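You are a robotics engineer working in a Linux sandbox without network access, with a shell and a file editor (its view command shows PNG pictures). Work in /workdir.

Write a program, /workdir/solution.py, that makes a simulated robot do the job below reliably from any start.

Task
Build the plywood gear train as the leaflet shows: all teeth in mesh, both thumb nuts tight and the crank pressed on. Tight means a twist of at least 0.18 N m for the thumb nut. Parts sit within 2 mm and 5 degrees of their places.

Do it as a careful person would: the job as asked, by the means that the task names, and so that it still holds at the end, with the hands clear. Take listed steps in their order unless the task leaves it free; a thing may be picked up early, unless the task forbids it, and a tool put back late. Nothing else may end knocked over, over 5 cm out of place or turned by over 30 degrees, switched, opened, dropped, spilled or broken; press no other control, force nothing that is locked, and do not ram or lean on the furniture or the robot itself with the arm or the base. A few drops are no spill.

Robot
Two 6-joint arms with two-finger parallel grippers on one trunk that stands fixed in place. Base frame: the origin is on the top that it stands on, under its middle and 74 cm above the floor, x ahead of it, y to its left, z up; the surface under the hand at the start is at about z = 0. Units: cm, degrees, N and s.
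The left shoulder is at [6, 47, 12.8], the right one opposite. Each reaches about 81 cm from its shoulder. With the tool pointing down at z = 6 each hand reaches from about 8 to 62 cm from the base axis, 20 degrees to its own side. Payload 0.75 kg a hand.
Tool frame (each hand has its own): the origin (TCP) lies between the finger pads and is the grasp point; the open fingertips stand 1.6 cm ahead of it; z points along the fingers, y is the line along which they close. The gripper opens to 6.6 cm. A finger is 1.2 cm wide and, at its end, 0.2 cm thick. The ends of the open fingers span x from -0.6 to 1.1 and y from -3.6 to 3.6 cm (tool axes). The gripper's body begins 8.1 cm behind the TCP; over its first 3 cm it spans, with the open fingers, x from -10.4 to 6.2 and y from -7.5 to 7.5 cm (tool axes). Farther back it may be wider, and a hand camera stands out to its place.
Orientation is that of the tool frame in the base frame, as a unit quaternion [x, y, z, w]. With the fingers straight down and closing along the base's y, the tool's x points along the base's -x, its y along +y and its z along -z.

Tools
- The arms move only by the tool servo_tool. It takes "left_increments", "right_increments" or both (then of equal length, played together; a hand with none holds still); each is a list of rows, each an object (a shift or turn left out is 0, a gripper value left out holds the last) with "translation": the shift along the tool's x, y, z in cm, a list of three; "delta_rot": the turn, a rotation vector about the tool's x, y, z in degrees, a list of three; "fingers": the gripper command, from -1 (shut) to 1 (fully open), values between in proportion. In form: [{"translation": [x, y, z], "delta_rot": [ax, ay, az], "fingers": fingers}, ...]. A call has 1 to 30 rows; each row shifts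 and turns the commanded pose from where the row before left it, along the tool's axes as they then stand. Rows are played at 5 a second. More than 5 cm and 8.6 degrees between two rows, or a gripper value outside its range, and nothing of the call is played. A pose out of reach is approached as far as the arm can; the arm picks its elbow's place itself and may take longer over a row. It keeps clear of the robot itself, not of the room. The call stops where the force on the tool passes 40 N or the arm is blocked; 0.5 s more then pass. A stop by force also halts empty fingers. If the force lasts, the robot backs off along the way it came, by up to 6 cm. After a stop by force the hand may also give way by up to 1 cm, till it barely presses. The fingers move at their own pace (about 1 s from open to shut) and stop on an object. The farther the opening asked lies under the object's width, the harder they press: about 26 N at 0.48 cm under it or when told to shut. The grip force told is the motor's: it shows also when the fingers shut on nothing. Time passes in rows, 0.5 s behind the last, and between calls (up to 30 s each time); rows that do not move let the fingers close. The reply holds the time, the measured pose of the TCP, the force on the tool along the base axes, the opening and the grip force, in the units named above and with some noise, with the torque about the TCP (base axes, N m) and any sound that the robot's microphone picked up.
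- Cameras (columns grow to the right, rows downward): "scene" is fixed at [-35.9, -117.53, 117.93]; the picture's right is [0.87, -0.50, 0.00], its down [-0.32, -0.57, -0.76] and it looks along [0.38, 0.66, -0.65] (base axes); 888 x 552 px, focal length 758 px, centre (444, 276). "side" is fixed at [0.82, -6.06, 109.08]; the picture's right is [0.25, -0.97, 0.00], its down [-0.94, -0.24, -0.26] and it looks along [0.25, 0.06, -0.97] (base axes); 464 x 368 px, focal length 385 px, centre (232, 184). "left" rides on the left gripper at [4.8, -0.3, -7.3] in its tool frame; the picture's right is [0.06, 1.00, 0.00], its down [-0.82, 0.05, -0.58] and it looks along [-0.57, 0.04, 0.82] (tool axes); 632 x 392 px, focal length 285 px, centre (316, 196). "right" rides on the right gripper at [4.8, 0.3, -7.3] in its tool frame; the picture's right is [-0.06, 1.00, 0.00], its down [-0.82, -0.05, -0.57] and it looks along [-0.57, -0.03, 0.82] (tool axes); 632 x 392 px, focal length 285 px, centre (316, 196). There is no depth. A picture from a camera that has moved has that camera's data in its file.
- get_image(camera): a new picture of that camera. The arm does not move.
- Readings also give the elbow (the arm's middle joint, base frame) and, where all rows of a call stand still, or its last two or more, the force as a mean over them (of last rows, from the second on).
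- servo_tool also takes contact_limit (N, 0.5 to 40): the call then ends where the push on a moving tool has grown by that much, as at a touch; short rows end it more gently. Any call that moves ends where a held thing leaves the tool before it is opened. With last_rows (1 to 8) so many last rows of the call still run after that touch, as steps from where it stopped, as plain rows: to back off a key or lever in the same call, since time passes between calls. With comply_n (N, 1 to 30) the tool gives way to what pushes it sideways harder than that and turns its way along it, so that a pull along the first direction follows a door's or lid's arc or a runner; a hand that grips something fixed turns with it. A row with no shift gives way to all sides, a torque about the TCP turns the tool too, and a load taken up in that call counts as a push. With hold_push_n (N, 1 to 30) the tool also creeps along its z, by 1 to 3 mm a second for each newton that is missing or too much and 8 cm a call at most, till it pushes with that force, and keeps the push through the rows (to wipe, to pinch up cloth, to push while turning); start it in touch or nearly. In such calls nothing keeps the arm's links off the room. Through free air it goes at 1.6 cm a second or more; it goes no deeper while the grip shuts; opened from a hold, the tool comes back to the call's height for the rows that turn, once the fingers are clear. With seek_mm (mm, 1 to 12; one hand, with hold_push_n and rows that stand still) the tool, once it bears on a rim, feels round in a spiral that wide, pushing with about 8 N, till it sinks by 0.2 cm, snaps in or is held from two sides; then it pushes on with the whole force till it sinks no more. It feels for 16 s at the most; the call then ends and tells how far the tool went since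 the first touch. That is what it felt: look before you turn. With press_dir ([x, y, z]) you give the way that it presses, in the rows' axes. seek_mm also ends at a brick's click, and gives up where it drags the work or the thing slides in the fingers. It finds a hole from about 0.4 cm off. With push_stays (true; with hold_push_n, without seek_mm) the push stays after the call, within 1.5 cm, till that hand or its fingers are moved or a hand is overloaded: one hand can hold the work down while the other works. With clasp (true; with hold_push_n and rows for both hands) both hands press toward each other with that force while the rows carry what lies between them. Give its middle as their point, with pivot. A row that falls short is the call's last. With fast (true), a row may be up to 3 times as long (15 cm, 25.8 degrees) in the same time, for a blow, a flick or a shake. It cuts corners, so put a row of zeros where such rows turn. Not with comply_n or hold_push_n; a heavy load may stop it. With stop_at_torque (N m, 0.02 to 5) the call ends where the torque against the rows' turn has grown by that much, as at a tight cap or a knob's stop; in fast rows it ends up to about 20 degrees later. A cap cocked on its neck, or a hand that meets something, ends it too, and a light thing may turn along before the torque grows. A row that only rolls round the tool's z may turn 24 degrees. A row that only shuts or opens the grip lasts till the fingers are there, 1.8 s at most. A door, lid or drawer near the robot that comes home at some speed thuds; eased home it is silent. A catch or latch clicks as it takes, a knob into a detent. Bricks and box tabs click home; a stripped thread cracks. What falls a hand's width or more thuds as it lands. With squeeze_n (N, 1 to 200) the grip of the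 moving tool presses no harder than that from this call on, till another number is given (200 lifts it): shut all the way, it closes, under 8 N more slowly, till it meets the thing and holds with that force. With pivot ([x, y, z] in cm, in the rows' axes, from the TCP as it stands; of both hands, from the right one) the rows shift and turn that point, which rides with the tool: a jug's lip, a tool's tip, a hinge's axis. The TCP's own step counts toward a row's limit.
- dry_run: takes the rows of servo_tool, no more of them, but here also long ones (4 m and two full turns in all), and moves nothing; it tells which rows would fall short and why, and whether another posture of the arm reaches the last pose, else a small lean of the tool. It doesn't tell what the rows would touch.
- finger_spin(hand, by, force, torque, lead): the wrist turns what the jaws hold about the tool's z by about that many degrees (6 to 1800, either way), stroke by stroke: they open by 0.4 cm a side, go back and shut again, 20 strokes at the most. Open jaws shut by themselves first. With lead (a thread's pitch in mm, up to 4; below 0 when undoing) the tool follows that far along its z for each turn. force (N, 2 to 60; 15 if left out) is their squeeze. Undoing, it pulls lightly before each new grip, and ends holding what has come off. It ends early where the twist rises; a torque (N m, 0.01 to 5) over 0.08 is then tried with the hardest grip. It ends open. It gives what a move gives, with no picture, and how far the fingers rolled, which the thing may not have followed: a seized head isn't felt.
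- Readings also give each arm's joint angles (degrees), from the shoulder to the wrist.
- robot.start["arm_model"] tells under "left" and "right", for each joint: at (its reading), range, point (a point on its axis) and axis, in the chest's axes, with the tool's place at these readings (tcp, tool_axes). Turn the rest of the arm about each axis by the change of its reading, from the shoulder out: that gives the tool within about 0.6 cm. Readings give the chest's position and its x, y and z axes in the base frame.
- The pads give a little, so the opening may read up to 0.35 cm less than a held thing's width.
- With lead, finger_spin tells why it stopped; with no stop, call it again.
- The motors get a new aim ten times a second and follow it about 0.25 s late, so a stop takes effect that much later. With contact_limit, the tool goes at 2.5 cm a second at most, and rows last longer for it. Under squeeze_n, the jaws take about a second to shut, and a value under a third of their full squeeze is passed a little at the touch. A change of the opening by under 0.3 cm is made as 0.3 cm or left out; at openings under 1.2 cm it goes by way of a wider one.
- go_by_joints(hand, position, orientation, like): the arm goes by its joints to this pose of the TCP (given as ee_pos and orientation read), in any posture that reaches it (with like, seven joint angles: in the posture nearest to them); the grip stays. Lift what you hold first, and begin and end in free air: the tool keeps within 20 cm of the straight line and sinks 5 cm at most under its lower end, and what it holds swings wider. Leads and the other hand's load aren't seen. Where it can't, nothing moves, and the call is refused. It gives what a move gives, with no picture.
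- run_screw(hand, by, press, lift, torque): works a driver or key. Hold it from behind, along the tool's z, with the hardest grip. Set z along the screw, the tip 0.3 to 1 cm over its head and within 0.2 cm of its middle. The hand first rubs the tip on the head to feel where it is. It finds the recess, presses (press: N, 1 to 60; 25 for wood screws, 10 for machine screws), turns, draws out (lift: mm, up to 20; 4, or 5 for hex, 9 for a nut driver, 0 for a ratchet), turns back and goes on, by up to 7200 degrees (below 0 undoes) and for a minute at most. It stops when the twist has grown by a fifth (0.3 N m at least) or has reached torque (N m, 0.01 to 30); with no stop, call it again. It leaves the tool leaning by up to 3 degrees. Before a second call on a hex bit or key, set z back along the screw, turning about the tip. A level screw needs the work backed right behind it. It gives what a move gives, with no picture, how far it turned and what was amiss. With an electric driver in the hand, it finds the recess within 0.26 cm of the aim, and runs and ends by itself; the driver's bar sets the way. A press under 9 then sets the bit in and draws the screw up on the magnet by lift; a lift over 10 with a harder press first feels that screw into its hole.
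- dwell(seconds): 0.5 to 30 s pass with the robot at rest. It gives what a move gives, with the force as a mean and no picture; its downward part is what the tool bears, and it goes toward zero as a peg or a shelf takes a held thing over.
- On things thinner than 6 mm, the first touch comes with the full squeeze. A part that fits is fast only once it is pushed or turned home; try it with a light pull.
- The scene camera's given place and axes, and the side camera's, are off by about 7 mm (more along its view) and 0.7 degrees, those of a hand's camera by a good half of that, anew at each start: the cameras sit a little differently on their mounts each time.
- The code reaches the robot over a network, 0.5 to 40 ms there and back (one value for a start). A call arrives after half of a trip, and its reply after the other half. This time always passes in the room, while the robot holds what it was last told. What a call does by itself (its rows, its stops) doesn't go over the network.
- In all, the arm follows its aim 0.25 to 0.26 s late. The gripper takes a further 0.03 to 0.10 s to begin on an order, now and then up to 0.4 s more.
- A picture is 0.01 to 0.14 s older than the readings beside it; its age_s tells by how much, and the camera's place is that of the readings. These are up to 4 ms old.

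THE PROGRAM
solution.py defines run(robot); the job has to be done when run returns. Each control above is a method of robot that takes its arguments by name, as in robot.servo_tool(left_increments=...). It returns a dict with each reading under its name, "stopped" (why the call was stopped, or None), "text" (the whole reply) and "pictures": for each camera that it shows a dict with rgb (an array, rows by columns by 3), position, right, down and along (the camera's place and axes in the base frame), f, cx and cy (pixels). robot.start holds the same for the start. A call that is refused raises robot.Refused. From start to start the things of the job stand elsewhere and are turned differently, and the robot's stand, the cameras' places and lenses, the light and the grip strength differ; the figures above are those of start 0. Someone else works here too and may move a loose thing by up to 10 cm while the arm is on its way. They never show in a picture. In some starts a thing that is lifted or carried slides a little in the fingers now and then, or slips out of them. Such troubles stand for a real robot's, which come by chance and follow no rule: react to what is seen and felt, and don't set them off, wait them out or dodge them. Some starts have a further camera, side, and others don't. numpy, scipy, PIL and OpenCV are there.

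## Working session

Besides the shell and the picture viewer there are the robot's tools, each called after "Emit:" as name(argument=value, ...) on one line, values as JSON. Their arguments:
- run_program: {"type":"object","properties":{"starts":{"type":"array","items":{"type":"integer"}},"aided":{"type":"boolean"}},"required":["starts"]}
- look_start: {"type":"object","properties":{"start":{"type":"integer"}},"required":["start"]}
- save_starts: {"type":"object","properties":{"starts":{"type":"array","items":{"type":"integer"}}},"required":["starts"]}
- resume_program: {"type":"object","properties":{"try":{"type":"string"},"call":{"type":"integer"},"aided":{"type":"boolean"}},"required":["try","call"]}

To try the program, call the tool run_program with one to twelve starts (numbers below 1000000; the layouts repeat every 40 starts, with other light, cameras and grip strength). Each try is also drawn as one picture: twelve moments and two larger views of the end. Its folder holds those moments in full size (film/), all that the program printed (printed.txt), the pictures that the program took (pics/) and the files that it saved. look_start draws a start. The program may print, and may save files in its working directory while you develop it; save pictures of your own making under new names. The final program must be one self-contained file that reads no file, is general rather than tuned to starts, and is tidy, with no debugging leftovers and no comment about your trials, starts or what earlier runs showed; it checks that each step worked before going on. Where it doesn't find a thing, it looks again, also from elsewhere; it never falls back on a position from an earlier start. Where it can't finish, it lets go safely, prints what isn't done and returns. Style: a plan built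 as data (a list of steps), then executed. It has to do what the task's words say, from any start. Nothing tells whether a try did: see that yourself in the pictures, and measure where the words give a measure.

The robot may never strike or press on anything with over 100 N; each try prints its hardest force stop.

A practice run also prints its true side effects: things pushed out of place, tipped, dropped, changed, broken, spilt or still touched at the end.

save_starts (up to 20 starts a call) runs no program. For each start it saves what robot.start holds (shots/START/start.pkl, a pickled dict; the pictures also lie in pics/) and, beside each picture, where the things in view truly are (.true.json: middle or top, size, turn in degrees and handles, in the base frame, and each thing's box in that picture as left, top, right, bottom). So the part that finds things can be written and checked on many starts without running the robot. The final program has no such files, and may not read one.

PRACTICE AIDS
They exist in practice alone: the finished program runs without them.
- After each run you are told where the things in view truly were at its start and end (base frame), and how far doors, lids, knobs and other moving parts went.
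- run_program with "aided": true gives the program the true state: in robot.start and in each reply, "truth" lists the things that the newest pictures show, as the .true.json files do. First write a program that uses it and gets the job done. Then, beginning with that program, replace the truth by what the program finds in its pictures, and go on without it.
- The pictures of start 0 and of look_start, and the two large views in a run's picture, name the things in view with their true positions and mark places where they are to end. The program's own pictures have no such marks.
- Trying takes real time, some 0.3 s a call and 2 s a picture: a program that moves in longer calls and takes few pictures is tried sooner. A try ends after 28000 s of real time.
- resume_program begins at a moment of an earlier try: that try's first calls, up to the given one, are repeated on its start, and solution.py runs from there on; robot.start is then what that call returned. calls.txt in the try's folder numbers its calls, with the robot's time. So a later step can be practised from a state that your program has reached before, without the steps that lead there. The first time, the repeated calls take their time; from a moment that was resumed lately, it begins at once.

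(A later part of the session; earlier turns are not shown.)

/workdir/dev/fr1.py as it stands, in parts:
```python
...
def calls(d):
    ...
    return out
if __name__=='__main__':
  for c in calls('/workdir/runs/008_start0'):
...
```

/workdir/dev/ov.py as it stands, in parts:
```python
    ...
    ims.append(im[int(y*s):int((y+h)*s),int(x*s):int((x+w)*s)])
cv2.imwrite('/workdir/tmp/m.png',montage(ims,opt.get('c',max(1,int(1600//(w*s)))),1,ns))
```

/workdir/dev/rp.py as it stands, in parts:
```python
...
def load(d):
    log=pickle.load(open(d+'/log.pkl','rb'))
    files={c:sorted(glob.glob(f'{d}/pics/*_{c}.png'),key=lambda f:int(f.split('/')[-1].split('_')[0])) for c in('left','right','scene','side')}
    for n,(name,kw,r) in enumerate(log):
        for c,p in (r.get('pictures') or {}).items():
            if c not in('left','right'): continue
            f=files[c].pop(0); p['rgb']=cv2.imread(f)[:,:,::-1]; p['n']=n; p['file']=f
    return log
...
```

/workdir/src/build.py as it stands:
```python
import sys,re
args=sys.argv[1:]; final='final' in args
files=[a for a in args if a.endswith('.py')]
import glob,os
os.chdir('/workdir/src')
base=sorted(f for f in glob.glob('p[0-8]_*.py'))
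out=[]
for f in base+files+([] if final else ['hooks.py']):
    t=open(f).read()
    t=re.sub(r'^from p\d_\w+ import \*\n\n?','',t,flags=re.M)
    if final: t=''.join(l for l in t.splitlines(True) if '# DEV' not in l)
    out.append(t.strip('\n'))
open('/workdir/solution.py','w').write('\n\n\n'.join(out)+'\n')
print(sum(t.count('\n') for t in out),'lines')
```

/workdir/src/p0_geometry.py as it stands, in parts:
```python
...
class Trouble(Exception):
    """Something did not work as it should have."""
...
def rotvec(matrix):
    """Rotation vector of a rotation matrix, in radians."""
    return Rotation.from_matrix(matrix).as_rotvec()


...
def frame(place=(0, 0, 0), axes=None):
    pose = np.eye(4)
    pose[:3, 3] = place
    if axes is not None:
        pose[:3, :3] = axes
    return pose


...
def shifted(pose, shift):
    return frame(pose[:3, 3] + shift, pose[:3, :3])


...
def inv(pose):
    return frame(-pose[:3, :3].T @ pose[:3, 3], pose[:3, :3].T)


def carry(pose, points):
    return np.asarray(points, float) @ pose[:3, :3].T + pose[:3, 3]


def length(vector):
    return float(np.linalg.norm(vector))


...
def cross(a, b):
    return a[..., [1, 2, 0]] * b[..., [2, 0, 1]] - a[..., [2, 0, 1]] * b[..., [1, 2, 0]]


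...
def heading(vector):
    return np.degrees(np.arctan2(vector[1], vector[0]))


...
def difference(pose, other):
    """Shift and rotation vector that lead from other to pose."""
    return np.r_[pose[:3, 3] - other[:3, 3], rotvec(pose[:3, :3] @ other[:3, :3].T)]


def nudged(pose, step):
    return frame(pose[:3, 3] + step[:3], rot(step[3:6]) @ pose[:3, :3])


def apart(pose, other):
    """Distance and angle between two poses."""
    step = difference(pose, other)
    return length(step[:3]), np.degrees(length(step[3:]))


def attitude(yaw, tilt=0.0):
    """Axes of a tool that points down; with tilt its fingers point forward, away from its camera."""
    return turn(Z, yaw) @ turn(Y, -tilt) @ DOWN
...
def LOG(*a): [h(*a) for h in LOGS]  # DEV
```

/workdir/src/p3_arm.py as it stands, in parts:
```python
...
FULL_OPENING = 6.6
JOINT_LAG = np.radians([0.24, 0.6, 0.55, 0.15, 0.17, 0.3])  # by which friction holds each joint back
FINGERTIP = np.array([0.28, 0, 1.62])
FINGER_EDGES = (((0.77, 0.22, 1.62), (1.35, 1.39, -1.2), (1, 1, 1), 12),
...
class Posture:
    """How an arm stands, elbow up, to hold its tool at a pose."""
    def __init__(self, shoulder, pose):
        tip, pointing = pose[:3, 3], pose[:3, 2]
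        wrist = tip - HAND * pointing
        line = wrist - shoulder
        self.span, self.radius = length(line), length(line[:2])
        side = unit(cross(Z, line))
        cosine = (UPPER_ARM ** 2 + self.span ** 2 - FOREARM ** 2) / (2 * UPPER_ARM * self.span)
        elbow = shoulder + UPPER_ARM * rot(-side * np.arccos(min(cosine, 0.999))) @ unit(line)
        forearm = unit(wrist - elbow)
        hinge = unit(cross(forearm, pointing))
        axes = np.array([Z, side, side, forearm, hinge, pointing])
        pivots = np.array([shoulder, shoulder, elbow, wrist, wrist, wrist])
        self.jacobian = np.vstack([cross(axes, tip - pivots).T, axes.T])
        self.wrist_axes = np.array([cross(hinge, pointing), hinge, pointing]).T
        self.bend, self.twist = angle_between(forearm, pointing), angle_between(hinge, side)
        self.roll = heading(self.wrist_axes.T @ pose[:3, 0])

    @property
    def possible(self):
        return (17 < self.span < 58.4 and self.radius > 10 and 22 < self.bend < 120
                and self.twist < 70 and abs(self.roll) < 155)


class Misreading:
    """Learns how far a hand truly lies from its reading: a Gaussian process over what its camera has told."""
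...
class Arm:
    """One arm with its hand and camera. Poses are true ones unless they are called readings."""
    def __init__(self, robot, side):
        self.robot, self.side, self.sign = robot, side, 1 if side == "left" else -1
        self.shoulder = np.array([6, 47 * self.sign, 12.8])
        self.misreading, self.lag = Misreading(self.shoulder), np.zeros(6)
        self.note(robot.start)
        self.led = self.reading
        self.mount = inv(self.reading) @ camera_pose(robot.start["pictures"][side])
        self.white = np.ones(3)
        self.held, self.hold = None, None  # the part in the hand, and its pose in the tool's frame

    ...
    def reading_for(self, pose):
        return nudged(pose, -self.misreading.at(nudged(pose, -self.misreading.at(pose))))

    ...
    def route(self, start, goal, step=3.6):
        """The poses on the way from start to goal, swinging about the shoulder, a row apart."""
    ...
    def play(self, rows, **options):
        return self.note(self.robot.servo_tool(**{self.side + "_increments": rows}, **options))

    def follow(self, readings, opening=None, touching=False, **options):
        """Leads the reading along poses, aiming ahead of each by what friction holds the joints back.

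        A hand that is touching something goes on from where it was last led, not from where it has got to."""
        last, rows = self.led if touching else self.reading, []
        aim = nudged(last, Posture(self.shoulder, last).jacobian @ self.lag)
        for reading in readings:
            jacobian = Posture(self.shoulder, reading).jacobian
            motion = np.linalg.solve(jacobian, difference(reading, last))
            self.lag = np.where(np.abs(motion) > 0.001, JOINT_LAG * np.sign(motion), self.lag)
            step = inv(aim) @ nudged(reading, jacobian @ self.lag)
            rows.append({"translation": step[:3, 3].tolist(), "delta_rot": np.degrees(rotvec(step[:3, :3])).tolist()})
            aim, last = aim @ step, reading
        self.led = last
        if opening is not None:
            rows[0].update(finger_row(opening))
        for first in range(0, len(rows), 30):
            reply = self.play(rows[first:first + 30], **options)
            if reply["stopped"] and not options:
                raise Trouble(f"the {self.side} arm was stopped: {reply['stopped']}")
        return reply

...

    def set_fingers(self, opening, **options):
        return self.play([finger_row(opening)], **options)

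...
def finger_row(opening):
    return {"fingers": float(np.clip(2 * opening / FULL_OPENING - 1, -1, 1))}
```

Emit:
run_program(starts=[0])

```text
start 0: the program ran to its end; ended at 152 s after 156 calls; force stops 0; side effects: none; picture: runs/009_start0/film.png
truly, at the start (base frame, cm): short spacer middle [28.4, 14.0, 0.6], turned 21.0 degrees; tall spacer middle [28.4, 27.4, 1.1], turned -133.0 degrees; black pillar middle [21.4, -11.8, 2.1], turned -52.0 degrees; black pillar middle [16.8, -8.5, 2.1], turned -48.0 degrees; blue gear middle [23.8, 39.9, 2.2], turned 75.0 degrees; yellow gear middle [16.9, 4.9, 0.9], turned 123.0 degrees; green gear middle [38.7, 23.9, 0.9], turned 99.0 degrees; red gear middle [5.0, -28.8, 0.9], turned 130.0 degrees; gear bridge middle [48.7, 4.6, 1.7], turned -86.0 degrees; thumb nut middle [54.5, -24.2, 0.7], turned 37.0 degrees; thumb nut middle [35.1, -27.7, 0.7], turned -39.0 degrees; orange crank middle [47.6, -31.4, 1.0], turned -18.0 degrees; bridge rest middle [48.7, 4.6, 0.7], turned -86.0 degrees; leaflet middle [67.6, 3.1, 13.3], turned -92.0 degrees
truly, at the end (base frame, cm): short spacer middle [28.4, 14.0, 0.6], turned 21.0 degrees; tall spacer middle [28.4, 27.4, 1.1], turned -133.0 degrees; black pillar middle [21.4, -11.8, 2.1], turned -52.0 degrees; black pillar middle [16.8, -8.5, 2.1], turned -48.0 degrees; blue gear middle [23.8, 39.9, 2.2], turned 75.0 degrees; yellow gear middle [16.9, 4.9, 0.9], turned 123.0 degrees; green gear middle [38.7, 23.9, 0.9], turned 99.0 degrees; red gear middle [5.0, -28.8, 0.9], turned 130.0 degrees; gear bridge middle [48.7, 4.6, 1.7], turned -86.0 degrees; thumb nut middle [54.5, -24.2, 0.7], turned 37.0 degrees; thumb nut middle [35.1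, -27.7, 0.7], turned -39.0 degrees; orange crank middle [47.6, -31.4, 1.0], turned -18.0 degrees; bridge rest middle [48.7, 4.6, 0.7], turned -86.0 degrees; leaflet middle [67.6, 3.1, 13.3], turned -92.0 degrees
```

```bash
cd /workdir/dev && cat > fr2.py <<'EOF'
from fr1 import *
def plot(series,W=1500,H=130,marks=14):
    out=[]
    for name,ys in series:
        im=np.full((H,W,3),255,np.uint8); lo=min(y.min() for y in ys); hi=max(y.max() for y in ys); n=len(ys[0])
        for k in range(0,n,marks): cv2.line(im,(int(k*W/n),0),(int(k*W/n),H),(200,200,200))
        for y,c in zip(ys,((0,0,255),(255,0,0),(0,150,0))):
            P=np.c_[(np.arange(n)+.5)*W/n,H-5-(y-lo)/(hi-lo+1e-9)*(H-10)].astype(np.int32); cv2.polylines(im,[P],False,c,1,cv2.LINE_AA)
        cv2.putText(im,f'{name} [{lo:.2f},{hi:.2f}]',(4,14),0,.5,(0,0,0),1); cv2.line(im,(0,H-1),(W,H-1),(0,0,0)); out.append(im)
    cv2.imwrite('/workdir/tmp/m.png',np.vstack(out))
if __name__=='__main__':
    C=calls('/workdir/runs/009_start0'); S=[]
    L={}
    for h in('left','right'):
        c=[x for x in C if x['h']==h][1:]; L[h]=np.cumsum([x['short'] for x in c],0); got=np.cumsum([x['rows'].sum(0)-x['short'] for x in c],0)
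        L[h+'c']=np.cumsum([x['J']@np.radians(x['short']) for x in c],0)
    plot([(f'lag q{q}',[L['left'][:,j],L['right'][:,j]]) for j,q in enumerate((1,2,4,5,6,7))]+[(f'lag {a}',[L['leftc'][:,j],L['rightc'][:,j]]) for j,a in enumerate('xyz')])
EOF
python fr2.py
```

```text
(no output)
```

View /workdir/tmp/m.png

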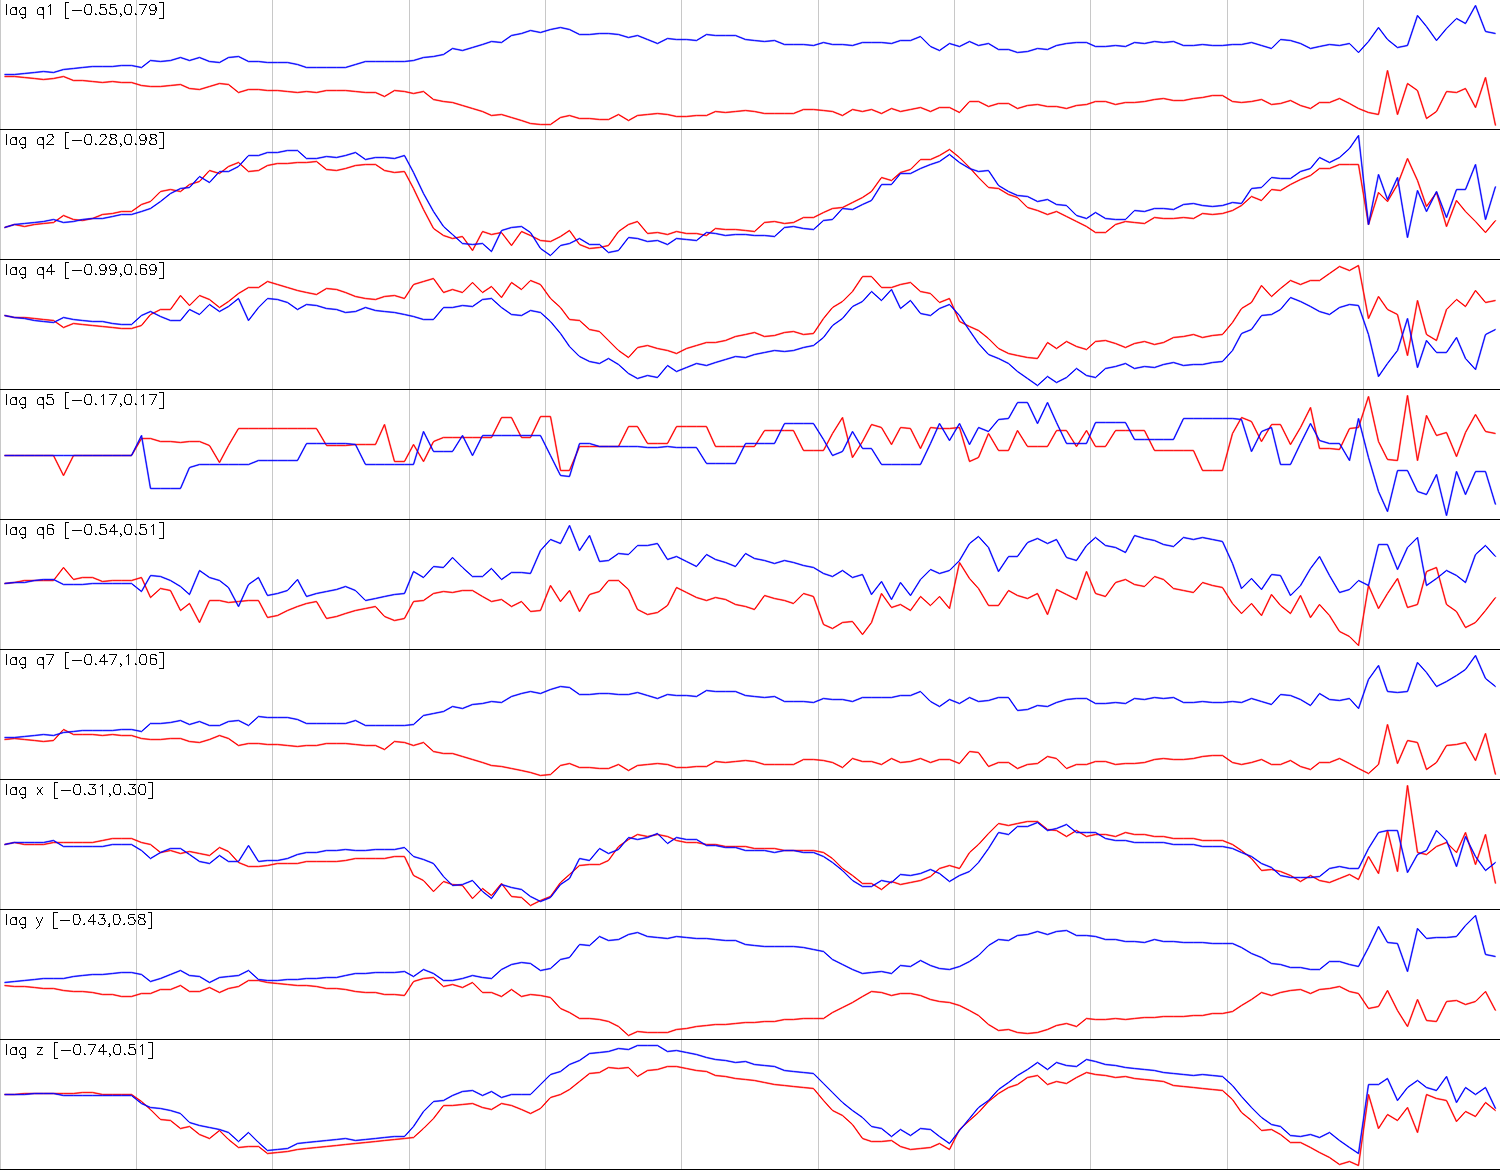

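```bash
cd /workdir && python - <<'EOF'
p='src/p3_arm.py'; t=open(p).read()
t=t.replace('''JOINT_LAG = np.radians([0.24, 0.6, 0.55, 0.15, 0.17, 0.3])  # by which friction holds each joint back
''','''WORTH_REVERSING = np.radians([0.2, 0.2, 0.25, 0, 0, 0.2])  # least motion for which a joint is turned back
''')
t=t.replace('''        self.roll = heading(self.wrist_axes.T @ pose[:3, 0])
''','''        self.roll = heading(self.wrist_axes.T @ pose[:3, 0])
        # By so much friction holds each joint behind its aim; at the shoulder it grows with the load.
        self.play = np.radians([0.22, 0.13 + 0.0115 * self.radius, 0.5, 0.07, 0.12, 0.27])

    def joint_motion(self, pose, start):
        return np.linalg.solve(self.jacobian, difference(pose, start))
''')
t=t.replace("self.misreading, self.lag = Misreading(self.shoulder), np.zeros(6)","self.misreading = Misreading(self.shoulder)")
t=t.replace("        self.led = self.reading\n        self.mount","        self.aim = self.reading  # what the motors were last told, as far as it is known\n        self.mount")
a=t.index('    def follow('); b=t.index('    def set_fingers')
t=t[:a]+'''    def lead(self, aims, step, opening=None):
        """Takes the motors' aim through poses, in rows of at most so many cm."""
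        rows = []
        for aim in aims:
            change = difference(aim, self.aim)
            count = int(max(length(change[:3]) / step, np.degrees(length(change[3:])) / min(2.5 * step, 8))) + 1
            for _ in range(count):
                row = inv(self.aim) @ nudged(self.aim, change / count)
                rows.append({"translation": row[:3, 3].tolist(), "delta_rot": np.degrees(rotvec(row[:3, :3])).tolist()})
                self.aim = self.aim @ row
        if opening is not None:
            rows[0].update(finger_row(opening))
        for first in range(0, len(rows), 30):
            stopped = self.play(rows[first:first + 30])["stopped"]
            if stopped:
                self.aim = self.reading
                raise Trouble(f"the {self.side} arm was stopped: {stopped}")

    def move(self, *poses, step=3.6, opening=None):
        """Goes through poses and comes to rest at the last, aiming ahead by what friction holds the joints back."""
        readings, aims = [self.reading], []
        for pose in poses:
            readings += self.route(readings[-1], self.reading_for(pose), step)
        lag = Posture(self.shoulder, self.reading).joint_motion(self.aim, self.reading)
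        for last, reading in zip(readings, readings[1:]):
            posture = Posture(self.shoulder, reading)
            motion = posture.joint_motion(reading, last)
            lag = np.clip(np.where(np.abs(motion) > 0.001, np.sign(motion), lag), -posture.play, posture.play)
            aims.append(nudged(reading, posture.jacobian @ lag))
        self.lead(aims + aims[-1:] * int(step > 1.2), 4.8, opening)
        if apart(readings[0], readings[-1])[0] > 8:
            self.aim = nudged(self.reading, posture.jacobian @ (0.8 * lag))

    def shift(self, vector, step=1.0):
        self.move(shifted(self.pose, vector), step=step)

    def inch(self, pose, point):
        """A slow step that brings a point of the tool to where a pose would put it.

        The big joints have much play. Where one would have to turn back by little, the wrist does its part."""
        posture, goal = Posture(self.shoulder, self.reading), self.reading_for(pose)
        motion, lag = (posture.joint_motion(other, self.reading) for other in (goal, self.aim))
        used = (motion * lag > 0.4 * np.abs(motion) * posture.play) | (np.abs(motion) >= WORTH_REVERSING)
        effect = posture.jacobian.copy()
        effect[:3] += cross(effect[3:].T, self.reading[:3, :3] @ point).T
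        effect *= np.array([[30], [30], [6], [90], [90], [150]])
        motion, wanted = np.zeros(6), effect @ motion
        motion[used] = np.linalg.lstsq(effect[:, used], wanted, rcond=None)[0]
        way = np.sign(motion) * (np.abs(motion) > 0.0005)
        lag = np.where(way, way * np.clip(way * lag, posture.play, 1.6 * posture.play),
                       np.clip(lag, -1.3 * posture.play, 1.3 * posture.play))
        self.lead([nudged(self.reading, posture.jacobian @ joints) for joints in (lag, lag + motion)], 0.2)

    def error(self, pose, points):
        """How far points that ride with the tool lie from where a pose would put them; height counts little."""
        return np.linalg.norm((carry(pose, points) - carry(self.pose, points)) * (1, 1, 0.3), axis=1).max()

    def settle(self, pose, points, near, tries=8):
        """Corrects the hand's pose till the points lie near their places."""
        for _ in range(tries):
            LOG('  settle', round(self.error(pose, points), 3), difference(self.pose, pose) * [1, 1, 1, 57, 57, 57])  # DEV
            if self.error(pose, points) < near:
                break
            self.inch(pose, np.mean(points, axis=0))

'''+t[b:]
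open(p,'w').write(t)
EOF
cat > src/x_jit.py <<'EOF'
def run(robot):
    arms=[Arm(robot,s) for s in('left','right')]; rng=np.random.default_rng(int(abs(robot.start['left_ee_pos'][0])*100))
    arms[1].move(frame((28,-47,22),attitude(0))); a=arms[0]; P=[np.array([.28,0,2.])]
    for k in range(14):
        while 1:
            T=frame((rng.uniform(20,36),rng.uniform(-8,24),14),attitude(rng.uniform(-100,10),rng.choice([0,0,10,20])))
            if Posture(a.shoulder,shifted(T,3*Z)).possible: break
        a.move(shifted(T,2.2*Z)); LOG('arrive',round(Posture(a.shoulder,T).radius),difference(a.pose,shifted(T,2.2*Z))*[1,1,1,57,57,57])
        a.move(shifted(T,.6*Z),step=.6); robot.dwell(seconds=1)
        a.settle(shifted(T,.45*Z),P,.1)
        a.settle(shifted(T,.2*Z),P,.045)
        for j in range(2):
            G=shifted(T,-(.15+.4*j)*Z); a.inch(G,P[0]); LOG('final' if j==0 else 'on',(carry(a.pose,P)-carry(G,P))[0],difference(a.pose,G)[3:]*57)
EOF
python src/build.py x_jit.py
```

```text
1514 lines
```

Emit:
run_program(starts=[0,1])

```text
start 0: the program ran to its end; ended at 18 s after 11 calls; force stops 0; side effects: none; picture: runs/010_start0/film.png
truly, at the start (base frame, cm): short spacer middle [28.4, 14.0, 0.6], turned 21.0 degrees; tall spacer middle [28.4, 27.4, 1.1], turned -133.0 degrees; black pillar middle [21.4, -11.8, 2.1], turned -52.0 degrees; black pillar middle [16.8, -8.5, 2.1], turned -48.0 degrees; blue gear middle [23.8, 39.9, 2.2], turned 75.0 degrees; yellow gear middle [16.9, 4.9, 0.9], turned 123.0 degrees; green gear middle [38.7, 23.9, 0.9], turned 99.0 degrees; red gear middle [5.0, -28.8, 0.9], turned 130.0 degrees; gear bridge middle [48.7, 4.6, 1.7], turned -86.0 degrees; thumb nut middle [54.5, -24.2, 0.7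], turned 37.0 degrees; thumb nut middle [35.1, -27.7, 0.7], turned -39.0 degrees; orange crank middle [47.6, -31.4, 1.0], turned -18.0 degrees; bridge rest middle [48.7, 4.6, 0.7], turned -86.0 degrees; leaflet middle [67.6, 3.1, 13.3], turned -92.0 degrees
truly, at the end (base frame, cm): short spacer middle [28.4, 14.0, 0.6], turned 21.0 degrees; tall spacer middle [28.4, 27.4, 1.1], turned -133.0 degrees; black pillar middle [21.4, -11.8, 2.1], turned -52.0 degrees; black pillar middle [16.8, -8.5, 2.1], turned -48.0 degrees; blue gear middle [23.8, 39.9, 2.2], turned 75.0 degrees; yellow gear middle [16.9, 4.9, 0.9], turned 123.0 degrees; green gear middle [38.7, 23.9, 0.9], turned 99.0 degrees; red gear middle [5.0, -28.8, 0.9], turned 130.0 degrees; gear bridge middle [48.7, 4.6, 1.7], turned -86.0 degrees; thumb nut middle [54.5, -24.2, 0.7], turned 37.0 degrees; thumb nut middle [35.1, -27.7, 0.7], turned -39.0 degrees; orange crank middle [47.6, -31.4, 1.0], turned -18.0 degrees; bridge rest middle [48.7, 4.6, 0.7], turned -86.0 degrees; leaflet middle [67.6, 3.1, 13.3], turned -92.0 degrees
^^^^
  File "solution.py", line 36, in rotvec
    return Rotation.from_matrix(matrix).as_rotvec()
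           ~~~~~~~~~~~~~~~~~~~~^^^^^^^^
  File "scipy/spatial/transform/_rotation.pyx", line 1143, in scipy.spatial.transform._rotation.Rotation.from_matrix
ValueError: Non-positive determinant (left-handed or null coordinate frame) in rotation matrix 0: [[ 0. -0.  0.]
 [-0.  0. -0.]
 [ 0. -0.  0.]].

start 1: the program ran to its end; ended at 17 s after 13 calls; force stops 0; side effects: none; picture: runs/010_start1/film.png
truly, at the start (base frame, cm): short spacer middle [20.9, 10.5, 0.6], turned 145.0 degrees; tall spacer middle [31.6, 35.8, 1.1], turned -173.0 degrees; black pillar middle [41.6, -38.2, 2.1], turned 44.0 degrees; black pillar middle [35.1, -38.2, 2.1], turned 46.0 degrees; blue gear middle [38.6, 32.8, 2.2], turned -124.0 degrees; yellow gear middle [45.4, 49.6, 0.9], turned 146.0 degrees; green gear middle [20.3, 33.6, 0.9], turned -23.0 degrees; red gear middle [28.7, -24.9, 0.9], turned 48.0 degrees; gear bridge middle [47.1, 11.7, 1.7], turned -67.0 degrees; thumb nut middle [37.3, -22.4, 0.7], turned 175.0 degrees; thumb nut middle [19.0, -42.2, 0.7], turned 152.0 degrees; orange crank middle [46.1, -6.6, 1.0], turned 116.0 degrees; bridge rest middle [47.1, 11.7, 0.7], turned -67.0 degrees; leaflet middle [65.7, -2.1, 13.3], turned -92.0 degrees
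truly, at the end (base frame, cm): short spacer middle [20.9, 10.5, 0.6], turned 145.0 degrees; tall spacer middle [31.6, 35.8, 1.1], turned -173.0 degrees; black pillar middle [41.6, -38.2, 2.1], turned 44.0 degrees; black pillar middle [35.1, -38.2, 2.1], turned 46.0 degrees; blue gear middle [38.6, 32.8, 2.2], turned -124.0 degrees; yellow gear middle [45.4, 49.6, 0.9], turned 146.0 degrees; green gear middle [20.3, 33.6, 0.9], turned -23.0 degrees; red gear middle [28.7, -24.9, 0.9], turned 48.0 degrees; gear bridge middle [47.1, 11.7, 1.7], turned -67.0 degrees; thumb nut middle [37.3, -22.4, 0.7], turned 175.0 degrees; thumb nut middle [19.0, -42.2, 0.7], turned 152.0 degrees; orange crank middle [46.1, -6.6, 1.0], turned 116.0 degrees; bridge rest middle [47.1, 11.7, 0.7], turned -67.0 degrees; leaflet middle [65.7, -2.1, 13.3], turned -92.0 degrees
rn Rotation.from_matrix(matrix).as_rotvec()
           ~~~~~~~~~~~~~~~~~~~~^^^^^^^^
  File "scipy/spatial/transform/_rotation.pyx", line 1143, in scipy.spatial.transform._rotation.Rotation.from_matrix
ValueError: Non-positive determinant (left-handed or null coordinate frame) in rotation matrix 0: [[ 6.86e+56  6.15e+56 -1.83e+56]
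 [ 6.15e+56  5.52e+56 -1.64e+56]
 [-1.83e+56 -1.64e+56  4.89e+55]].
```

```bash
cd /workdir && python - <<'EOF'
p='src/p3_arm.py'; t=open(p).read()
t=t.replace('''                row = inv(self.aim) @ nudged(self.aim, change / count)
''','''                before, self.aim = self.aim, nudged(self.aim, change / count)
                row = inv(before) @ self.aim
''').replace('''                self.aim = self.aim @ row
''','')
open(p,'w').write(t)
p='src/p0_geometry.py'; t=open(p).read()
t=t.replace("return frame(-pose[:3, :3].T @ pose[:3, 3], pose[:3, :3].T)","return np.linalg.inv(pose)")
open(p,'w').write(t)
EOF
python src/build.py x_jit.py
```

```text
1514 lines
```

Emit:
run_program(starts=[0,1])

```text
start 0: the program ran to its end; ended at 263 s after 193 calls; force stops 0; side effects: none; picture: runs/011_start0/film.png
truly, at the start (base frame, cm): short spacer middle [28.4, 14.0, 0.6], turned 21.0 degrees; tall spacer middle [28.4, 27.4, 1.1], turned -133.0 degrees; black pillar middle [21.4, -11.8, 2.1], turned -52.0 degrees; black pillar middle [16.8, -8.5, 2.1], turned -48.0 degrees; blue gear middle [23.8, 39.9, 2.2], turned 75.0 degrees; yellow gear middle [16.9, 4.9, 0.9], turned 123.0 degrees; green gear middle [38.7, 23.9, 0.9], turned 99.0 degrees; red gear middle [5.0, -28.8, 0.9], turned 130.0 degrees; gear bridge middle [48.7, 4.6, 1.7], turned -86.0 degrees; thumb nut middle [54.5, -24.2, 0.7], turned 37.0 degrees; thumb nut middle [35.1, -27.7, 0.7], turned -39.0 degrees; orange crank middle [47.6, -31.4, 1.0], turned -18.0 degrees; bridge rest middle [48.7, 4.6, 0.7], turned -86.0 degrees; leaflet middle [67.6, 3.1, 13.3], turned -92.0 degrees
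truly, at the end (base frame, cm): short spacer middle [28.4, 14.0, 0.6], turned 21.0 degrees; tall spacer middle [28.4, 27.4, 1.1], turned -133.0 degrees; black pillar middle [21.4, -11.8, 2.1], turned -52.0 degrees; black pillar middle [16.8, -8.5, 2.1], turned -48.0 degrees; blue gear middle [23.8, 39.9, 2.2], turned 75.0 degrees; yellow gear middle [16.9, 4.9, 0.9], turned 123.0 degrees; green gear middle [38.7, 23.9, 0.9], turned 99.0 degrees; red gear middle [5.0, -28.8, 0.9], turned 130.0 degrees; gear bridge middle [48.7, 4.6, 1.7], turned -86.0 degrees; thumb nut middle [54.5, -24.2, 0.7], turned 37.0 degrees; thumb nut middle [35.1, -27.7, 0.7], turned -39.0 degrees; orange crank middle [47.6, -31.4, 1.0], turned -18.0 degrees; bridge rest middle [48.7, 4.6, 0.7], turned -86.0 degrees; leaflet middle [67.6, 3.1, 13.3], turned -92.0 degrees

start 1: the program ran to its end; ended at 259 s after 192 calls; force stops 0; side effects: none; picture: runs/011_start1/film.png
truly, at the start (base frame, cm): short spacer middle [20.9, 10.5, 0.6], turned 145.0 degrees; tall spacer middle [31.6, 35.8, 1.1], turned -173.0 degrees; black pillar middle [41.6, -38.2, 2.1], turned 44.0 degrees; black pillar middle [35.1, -38.2, 2.1], turned 46.0 degrees; blue gear middle [38.6, 32.8, 2.2], turned -124.0 degrees; yellow gear middle [45.4, 49.6, 0.9], turned 146.0 degrees; green gear middle [20.3, 33.6, 0.9], turned -23.0 degrees; red gear middle [28.7, -24.9, 0.9], turned 48.0 degrees; gear bridge middle [47.1, 11.7, 1.7], turned -67.0 degrees; thumb nut middle [37.3, -22.4, 0.7], turned 175.0 degrees; thumb nut middle [19.0, -42.2, 0.7], turned 152.0 degrees; orange crank middle [46.1, -6.6, 1.0], turned 116.0 degrees; bridge rest middle [47.1, 11.7, 0.7], turned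 -67.0 degrees; leaflet middle [65.7, -2.1, 13.3], turned -92.0 degrees
truly, at the end (base frame, cm): short spacer middle [20.9, 10.5, 0.6], turned 145.0 degrees; tall spacer middle [31.6, 35.8, 1.1], turned -173.0 degrees; black pillar middle [41.6, -38.2, 2.1], turned 44.0 degrees; black pillar middle [35.1, -38.2, 2.1], turned 46.0 degrees; blue gear middle [38.6, 32.8, 2.2], turned -124.0 degrees; yellow gear middle [45.4, 49.6, 0.9], turned 146.0 degrees; green gear middle [20.3, 33.6, 0.9], turned -23.0 degrees; red gear middle [28.7, -24.9, 0.9], turned 48.0 degrees; gear bridge middle [47.1, 11.7, 1.7], turned -67.0 degrees; thumb nut middle [37.3, -22.4, 0.7], turned 175.0 degrees; thumb nut middle [19.0, -42.2, 0.7], turned 152.0 degrees; orange crank middle [46.1, -6.6, 1.0], turned 116.0 degrees; bridge rest middle [47.1, 11.7, 0.7], turned -67.0 degrees
```

```bash
cd /workdir && head -48 runs/011_start0/dbg.txt; grep -h final runs/011_start*/dbg.txt | cut -d' ' -f3-; grep -c settle runs/011_start*/dbg.txt
```

```text
[2 6s] arrive 39 [-0.08  0.07 -0.05 -0.26  0.25 -0.03]
[4 8s]   settle 0.153 [-0.02  0.13  0.15  0.31 -0.14 -0.03]
[5 9s]   settle 0.104 [-0.03  0.05 -0.25  0.25  0.01  0.07]
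[6 11s]   settle 0.074 [ 0.02 -0.02 -0.25  0.5   0.27  0.07]
[6 11s]   settle 0.007 [ 0.02 -0.02  0.    0.5   0.27  0.07]
[7 12s] final [ 0.01 -0.02  0.06] [ 0.21 -0.1  -0.03]
[8 14s] on [ 0.01  0.09 -0.06] [ 0.22 -0.35  0.48]
[9 16s] arrive 43 [-0.19  0.11 -0.3   0.81 -0.32  0.08]
[11 19s]   settle 0.279 [ 0.2  -0.2   0.18  0.24 -0.08 -0.08]
[12 20s]   settle 0.253 [ 0.24 -0.09 -0.13  0.16  0.   -0.16]
[13 22s]   settle 0.212 [ 0.2  -0.04 -0.08 -0.4  -0.24 -0.16]
[14 23s]   settle 0.148 [ 0.15  0.02 -0.07 -0.32 -0.   -0.16]
[15 24s]   settle 0.277 [ 0.21 -0.13  0.32 -0.48 -0.32  0.08]
[16 26s]   settle 0.277 [ 0.19 -0.16  0.21 -0.72 -0.41  0.08]
[17 28s]   settle 0.12 [ 0.04  0.05 -0.31  0.56  0.24  0.08]
[18 29s]   settle 0.108 [ 0.07 -0.04 -0.26  0.    0.    0.08]
[19 30s]   settle 0.04 [0.02 0.02 0.1  0.   0.   0.08]
[20 33s] final [ 0.12 -0.2  -0.03] [-0.24 -0.24  0.08]
[21 34s] on [ 0.04 -0.09 -0.23] [0.   0.   0.08]
[22 37s] arrive 50 [ 0.22 -0.18 -0.29  0.21 -0.08 -0.34]
[24 39s]   settle 0.185 [ 0.17 -0.08  0.17  0.36 -0.02  0.17]
[25 40s]   settle 0.09 [ 0.03  0.01  0.28 -0.34 -0.23  0.28]
[25 40s]   settle 0.162 [ 0.03  0.01  0.53 -0.34 -0.23  0.28]
[26 43s]   settle 0.065 [-0.05 -0.01 -0.11  0.25  0.02  0.28]
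[27 45s]   settle 0.102 [ 0.04 -0.11  0.07  0.42 -0.17  0.28]
[28 46s]   settle 0.045 [ 0.01 -0.04  0.05 -0.13 -0.32  0.06]
[29 47s]   settle 0.033 [-0.   -0.03  0.04 -0.13 -0.32  0.06]
[30 48s] final [ 0.01 -0.12  0.24] [-0.38 -0.34 -0.08]
[31 51s] on [ 0.02  0.1  -0.18] [ 0.34 -0.38  0.06]
[32 52s] arrive 43 [-0.12 -0.13 -0.1  -0.28  0.3   0.32]
[34 55s]   settle 0.107 [-0.01 -0.02  0.34 -0.28  0.3  -0.29]
[35 56s]   settle 0.178 [-0.09  0.13 -0.15 -0.01  0.47 -0.29]
[36 58s]   settle 0.092 [-0.04  0.07  0.01 -0.12  0.5  -0.29]
[36 58s]   settle 0.121 [-0.04  0.07  0.26 -0.12  0.5  -0.29]
[37 60s]   settle 0.122 [-0.    0.12  0.01 -0.06  0.25  0.18]
[38 60s]   settle 0.158 [ 0.04  0.15 -0.01  0.03  0.11  0.32]
[39 61s]   settle 0.148 [ 0.04  0.14 -0.02  0.    0.    0.32]
[40 63s]   settle 0.073 [0.04 0.05 0.09 0.14 0.09 0.18]
[41 64s]   settle 0.073 [0.05 0.04 0.1  0.14 0.09 0.18]
[42 65s]   settle 0.124 [-0.    0.11 -0.01  0.27  0.17  0.18]
[43 66s]   settle 0.125 [ 0.01  0.1  -0.18  0.27  0.17  0.18]
[45 68s] final [-0.    0.1   0.12] [0.25 0.06 0.07]
[46 69s] on [-0.03 -0.01  0.04] [-0.06  0.25  0.07]
[47 70s] arrive 35 [ 0.04  0.26  0.38 -0.42  0.15  0.04]
[49 73s]   settle 0.08 [ 0.05 -0.05  0.08 -0.31  0.12  0.05]
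[49 73s]   settle 0.125 [ 0.05 -0.05  0.33 -0.31  0.12  0.05]
[50 74s]   settle 0.208 [-0.05 -0.18 -0.16 -0.31  0.12  0.05]
[51 76s]   settle 0.074 [ 0.01 -0.02 -0.24  0.23 -0.02  0.1 ]
final [ 0.01 -0.02  0.06] [ 0.21 -0.1  -0.03]
final [ 0.12 -0.2  -0.03] [-0.24 -0.24  0.08]
final [ 0.01 -0.12  0.24] [-0.38 -0.34 -0.08]
final [-0.    0.1   0.12] [0.25 0.06 0.07]
final [ 0.02 -0.02 -0.06] [0.18 0.23 0.09]
final [-0.01 -0.03 -0.27] [-0.19 -0.06 -0.16]
final [ 0.03 -0.21  0.16] [-0.69 -0.61  0.31]
final [ 0.07 -0.18  0.5 ] [-0.49  0.14 -0.03]
final [-0.09  0.   -0.03] [-0.07  0.27 -0.08]
final [-0.06  0.1  -0.19] [-0.03 -0.27  0.39]
final [-0.09  0.16 -0.51] [ 0.2  -0.16  0.13]
final [ 0.12 -0.11  0.26] [-0.15 -0.52  0.21]
final [ 0.11  0.02 -0.09] [ 0.22 -0.52  0.22]
final [-0.06  0.06 -0.14] [ 0.12 -0.09 -0.31]
final [ 0.03 -0.04 -0.39] [ 0.16  0.41 -0.06]
final [ 0.03  0.01 -0.08] [-0.13  0.22  0.16]
final [ 0.03 -0.05  0.05] [-0.21  0.24 -0.01]
final [-0.06  0.06  0.07] [ 0.2   0.16 -0.38]
final [-0.08  0.04 -0.08] [-0.03 -0.13 -0.01]
final [ 0.06 -0.03 -0.06] [-0.24 -0.18 -0.13]
final [ 0.02  0.01 -0.08] [-0.53  0.07  0.28]
final [ 0.09  0.04 -0.15] [-0.24 -0.09  0.04]
final [-0.03 -0.09 -0.01] [-0.02 -0.2   0.16]
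final [-0.09  0.03 -0.08] [-0.07  0.34 -0.08]
final [ 0.03 -0.04 -0.07] [-0.25  0.03  0.21]
final [-0.05  0.04 -0.22] [0.17 0.12 0.02]
final [-0.04  0.02 -0.26] [0.16 0.   0.2 ]
final [-0.03  0.12 -0.08] [0.14 0.21 0.12]
runs/011_start0/dbg.txt:138
runs/011_start1/dbg.txt:136
```

```bash
cd /workdir/dev && cat > fr3.py <<'EOF'
from fr2 import *
C=[c for c in calls('/workdir/runs/011_start0') if c['h']=='left'][:75]
cmd=np.array([c['rows'].sum(0) for c in C]); short=np.array([c['short'] for c in C]); big=np.abs(cmd).max(1)>6
for c,a,b in zip(C[6:50],cmd[6:],short[6:]): print(c['n'],len(c['rows']),' '.join(f'{x:6.2f}>{x-y:5.2f} |' for x,y in zip(a,b)),c['f'])
EOF
python fr3.py
```

```text
9 8 -23.50>-24.04 |   7.64> 6.44 | -15.35>-13.88 |  -0.34> 0.22 |   8.37> 8.17 |  17.22>16.30 | [-5.2  9.9 -3.6]
10 3   0.87> 0.52 |   0.52> 1.02 |   2.85> 0.99 |  -0.65>-0.46 |  -3.17>-2.42 |   0.70> 0.74 | [-0.5 -2.3  4. ]
12 7  -0.00> 0.18 |  -1.20>-0.00 |   0.53> 0.47 |  -0.13>-0.14 |  -0.35>-0.40 |  -0.00> 0.29 | [  3.8 -11.3   0.8]
13 4  -0.44>-0.01 |  -0.37>-0.54 |   0.00> 0.69 |   0.08>-0.02 |  -0.00>-0.76 |  -0.54>-0.00 | [ 5.2 -9.2  0.9]
14 3  -0.13> 0.06 |   0.13>-0.03 |   0.00> 0.02 |   0.00>-0.19 |   0.07> 0.18 |  -0.16> 0.10 | [ 3.7 -4.3 -0.3]
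15 5  -0.00>-0.12 |   0.01>-0.03 |  -1.18>-0.72 |   0.18> 0.23 |   0.16> 0.46 |   0.00>-0.41 | [ 1.   1.4 -4.3]
16 4   0.00>-0.03 |  -0.00>-0.09 |   1.06> 0.35 |  -0.15>-0.03 |  -0.36>-0.52 |   0.00>-0.02 | [ 6.1 -8.9  1.8]
17 7   0.00>-0.04 |   1.51> 0.68 |   0.05> 0.02 |  -0.04>-0.04 |   0.51> 0.75 |   0.08>-0.03 | [1.3 1.3 2. ]
18 6  -0.02>-0.01 |  -1.28>-0.23 |   0.07> 0.24 |   0.05>-0.02 |  -0.31>-0.62 |  -0.00>-0.00 | [ 5.6 -9.5  1.6]
19 3  -0.00>-0.03 |  -0.33>-0.19 |  -0.00> 0.06 |   0.02>-0.00 |   0.07> 0.13 |  -0.00>-0.03 | [ 4.6 -6.6 -0.2]
20 10  -0.01>-0.05 |   1.85> 0.45 |   0.51> 0.29 |   0.16> 0.12 |  -1.12>-1.06 |  -0.00>-0.08 | [ 1.4 -0.7  3. ]
21 4   0.06> 0.03 |   0.02> 0.25 |   0.70> 0.82 |  -0.14>-0.12 |  -0.64>-0.74 |   0.00> 0.05 | [ 1.4 -3.8  2.4]
22 9  -6.69>-6.62 |  14.81>15.03 | -29.51>-28.80 |   0.13> 0.15 |  13.90>13.94 | -53.14>-52.65 | [-4.7 14.3 -3.8]
23 3  -0.11>-0.01 |  -1.91>-0.05 |   4.48> 2.54 |  -0.15>-0.01 |  -3.32>-2.32 |  -0.51>-0.53 | [  5.6 -15.1   1.7]
25 4  -0.13>-0.10 |  -0.40>-0.89 |   0.54> 1.29 |  -0.03>-0.01 |  -0.34>-1.14 |  -0.00>-0.20 | [  6.  -14.9   1.7]
26 10   0.01>-0.07 |   1.92> 0.63 |   0.23> 0.17 |  -0.03>-0.05 |  -0.36>-0.16 |   0.53>-0.07 | [-0.3  2.3  1.4]
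27 5   0.00>-0.03 |  -0.01> 0.36 |  -1.44>-0.95 |   0.35> 0.23 |   0.55> 0.69 |   0.09>-0.04 | [-1.7  3.6 -0.3]
28 5  -0.01> 0.00 |  -1.43>-0.64 |   1.29> 1.11 |  -0.06>-0.03 |  -0.63>-1.04 |  -0.05> 0.21 | [  4.8 -14.8   2.1]
29 2  -0.00>-0.01 |   0.00>-0.03 |  -0.00> 0.07 |  -0.02> 0.00 |   0.22>-0.04 |   0.00>-0.01 | [  4.1 -15.1   2.2]
30 3   0.00>-0.01 |   0.01>-0.00 |   0.88> 0.29 |   0.01>-0.06 |  -1.10>-0.54 |  -0.01> 0.14 | [  4.5 -12.7   2.1]
31 10   0.01>-0.02 |   1.59> 0.30 |   0.55> 1.07 |   0.16> 0.26 |  -0.44>-0.69 |  -0.71>-0.20 | [0.1 1.1 2.2]
32 7  21.23>20.67 | -16.48>-15.14 |  18.19>18.19 |  -0.83>-0.90 |  -3.24>-3.29 |   4.19> 3.26 | [ 8.1 -9.2  1.7]
33 3   0.04> 0.21 |   1.60> 0.41 |   2.31> 1.94 |   0.54>-0.01 |  -2.68>-2.34 |   0.36> 0.83 | [-0.5 -1.3  3.6]
35 3  -0.00> 0.03 |   0.15> 0.02 |   0.45> 0.71 |  -0.29>-0.05 |  -0.33>-0.48 |  -0.31> 0.04 | [ 3.4 -2.4  3.2]
36 5  -0.00> 0.04 |   0.05> 0.05 |  -1.23>-0.37 |  -0.07>-0.09 |   0.04> 0.26 |  -0.13> 0.06 | [-5.6  7.9 -2.7]
37 6  -0.39>-0.03 |   0.12> 0.01 |   1.33> 0.49 |   0.39> 0.23 |  -0.48>-0.60 |  -0.26>-0.54 | [ 1.4 -1.7  3. ]
38 2  -0.13>-0.01 |  -0.08>-0.00 |   0.00> 0.04 |   0.00> 0.16 |  -0.19>-0.06 |   0.00>-0.18 | [1.5 0.5 2.2]
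39 2  -0.04>-0.04 |  -0.03>-0.04 |   0.00> 0.08 |   0.09> 0.07 |  -0.05>-0.13 |  -0.00>-0.06 | [-1.3  1.1  0.5]
40 4  -0.02>-0.09 |   0.15> 0.20 |  -0.98>-0.50 |   0.05> 0.02 |   0.55> 0.47 |   0.00> 0.05 | [-6.   8.9 -2.6]
41 2   0.02> 0.00 |  -0.01> 0.02 |   0.00>-0.05 |  -0.04>-0.00 |  -0.02> 0.03 |   0.00> 0.00 | [-3.8  4.1 -0.6]
42 4  -0.00>-0.00 |   0.01>-0.01 |   0.91> 0.23 |  -0.00> 0.02 |  -0.19>-0.06 |  -0.00>-0.01 | [ 1.5 -1.   2.4]
43 2  -0.00> 0.00 |  -0.00> 0.09 |  -0.02> 0.19 |   0.01> 0.00 |  -0.02>-0.29 |  -0.00> 0.00 | [ 3.7 -4.   2. ]
44 2   0.00>-0.04 |  -0.00>-0.03 |  -0.00> 0.12 |  -0.00> 0.07 |  -0.23>-0.18 |  -0.00>-0.06 | [-1.1  1.8  0.4]
45 2  -0.02>-0.01 |   0.16>-0.01 |  -0.01> 0.03 |   0.03> 0.00 |  -0.20>-0.02 |  -0.00> 0.10 | [-1.   1.2  0.2]
46 5   0.04> 0.05 |   0.23> 0.24 |   1.10> 0.58 |  -0.25>-0.35 |  -0.97>-0.95 |   0.02> 0.13 | [ 2.1 -1.4  3.4]
47 4   8.79> 8.50 | -17.42>-16.62 |  16.63>16.62 |   2.34> 2.24 | -10.27>-10.02 |  11.81>11.47 | [ 6.9 -6.9  1.6]
48 4  -0.98>-0.42 |   2.27> 1.42 |   2.41> 2.35 |   0.62> 0.24 |  -3.45>-3.69 |  -1.32>-0.63 | [0.6 0.1 3.6]
50 3  -0.14>-0.31 |   0.23> 0.34 |   0.52> 0.39 |   0.06> 0.07 |  -0.75>-0.71 |  -0.20>-0.36 | [ 1.5 -0.2  4.3]
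51 3  -0.00>-0.03 |   0.00> 0.09 |   0.00> 0.03 |   0.22> 0.57 |   0.13> 0.16 |  -0.00>-0.24 | [0.4 0.6 2.3]
52 5   0.00>-0.07 |  -1.17>-0.57 |   0.01> 0.40 |   0.01>-0.06 |  -0.02>-0.25 |   0.46> 0.32 | [ 6.8 -6.5  1.5]
53 4   0.56> 0.13 |   1.14> 0.23 |  -0.99>-0.08 |  -0.38>-0.43 |   0.21> 0.03 |  -0.00> 0.30 | [-7.2  5.  -2.8]
54 3   0.07> 0.11 |   0.09> 0.31 |  -0.30>-0.69 |   0.16> 0.28 |  -0.00> 0.39 |  -0.30>-0.20 | [-6.   6.  -2.2]
55 5   0.00>-0.00 |  -1.03>-0.14 |  -0.01>-0.06 |  -0.27> 0.03 |   0.27> 0.20 |   0.00>-0.37 | [ 2.4  0.5 -4.4]
56 5   0.00>-0.01 |   1.08> 0.06 |   0.00>-0.11 |  -0.03>-0.41 |   0.06>-0.28 |   0.62> 0.50 | [-3.4  2.5 -0.5]
```

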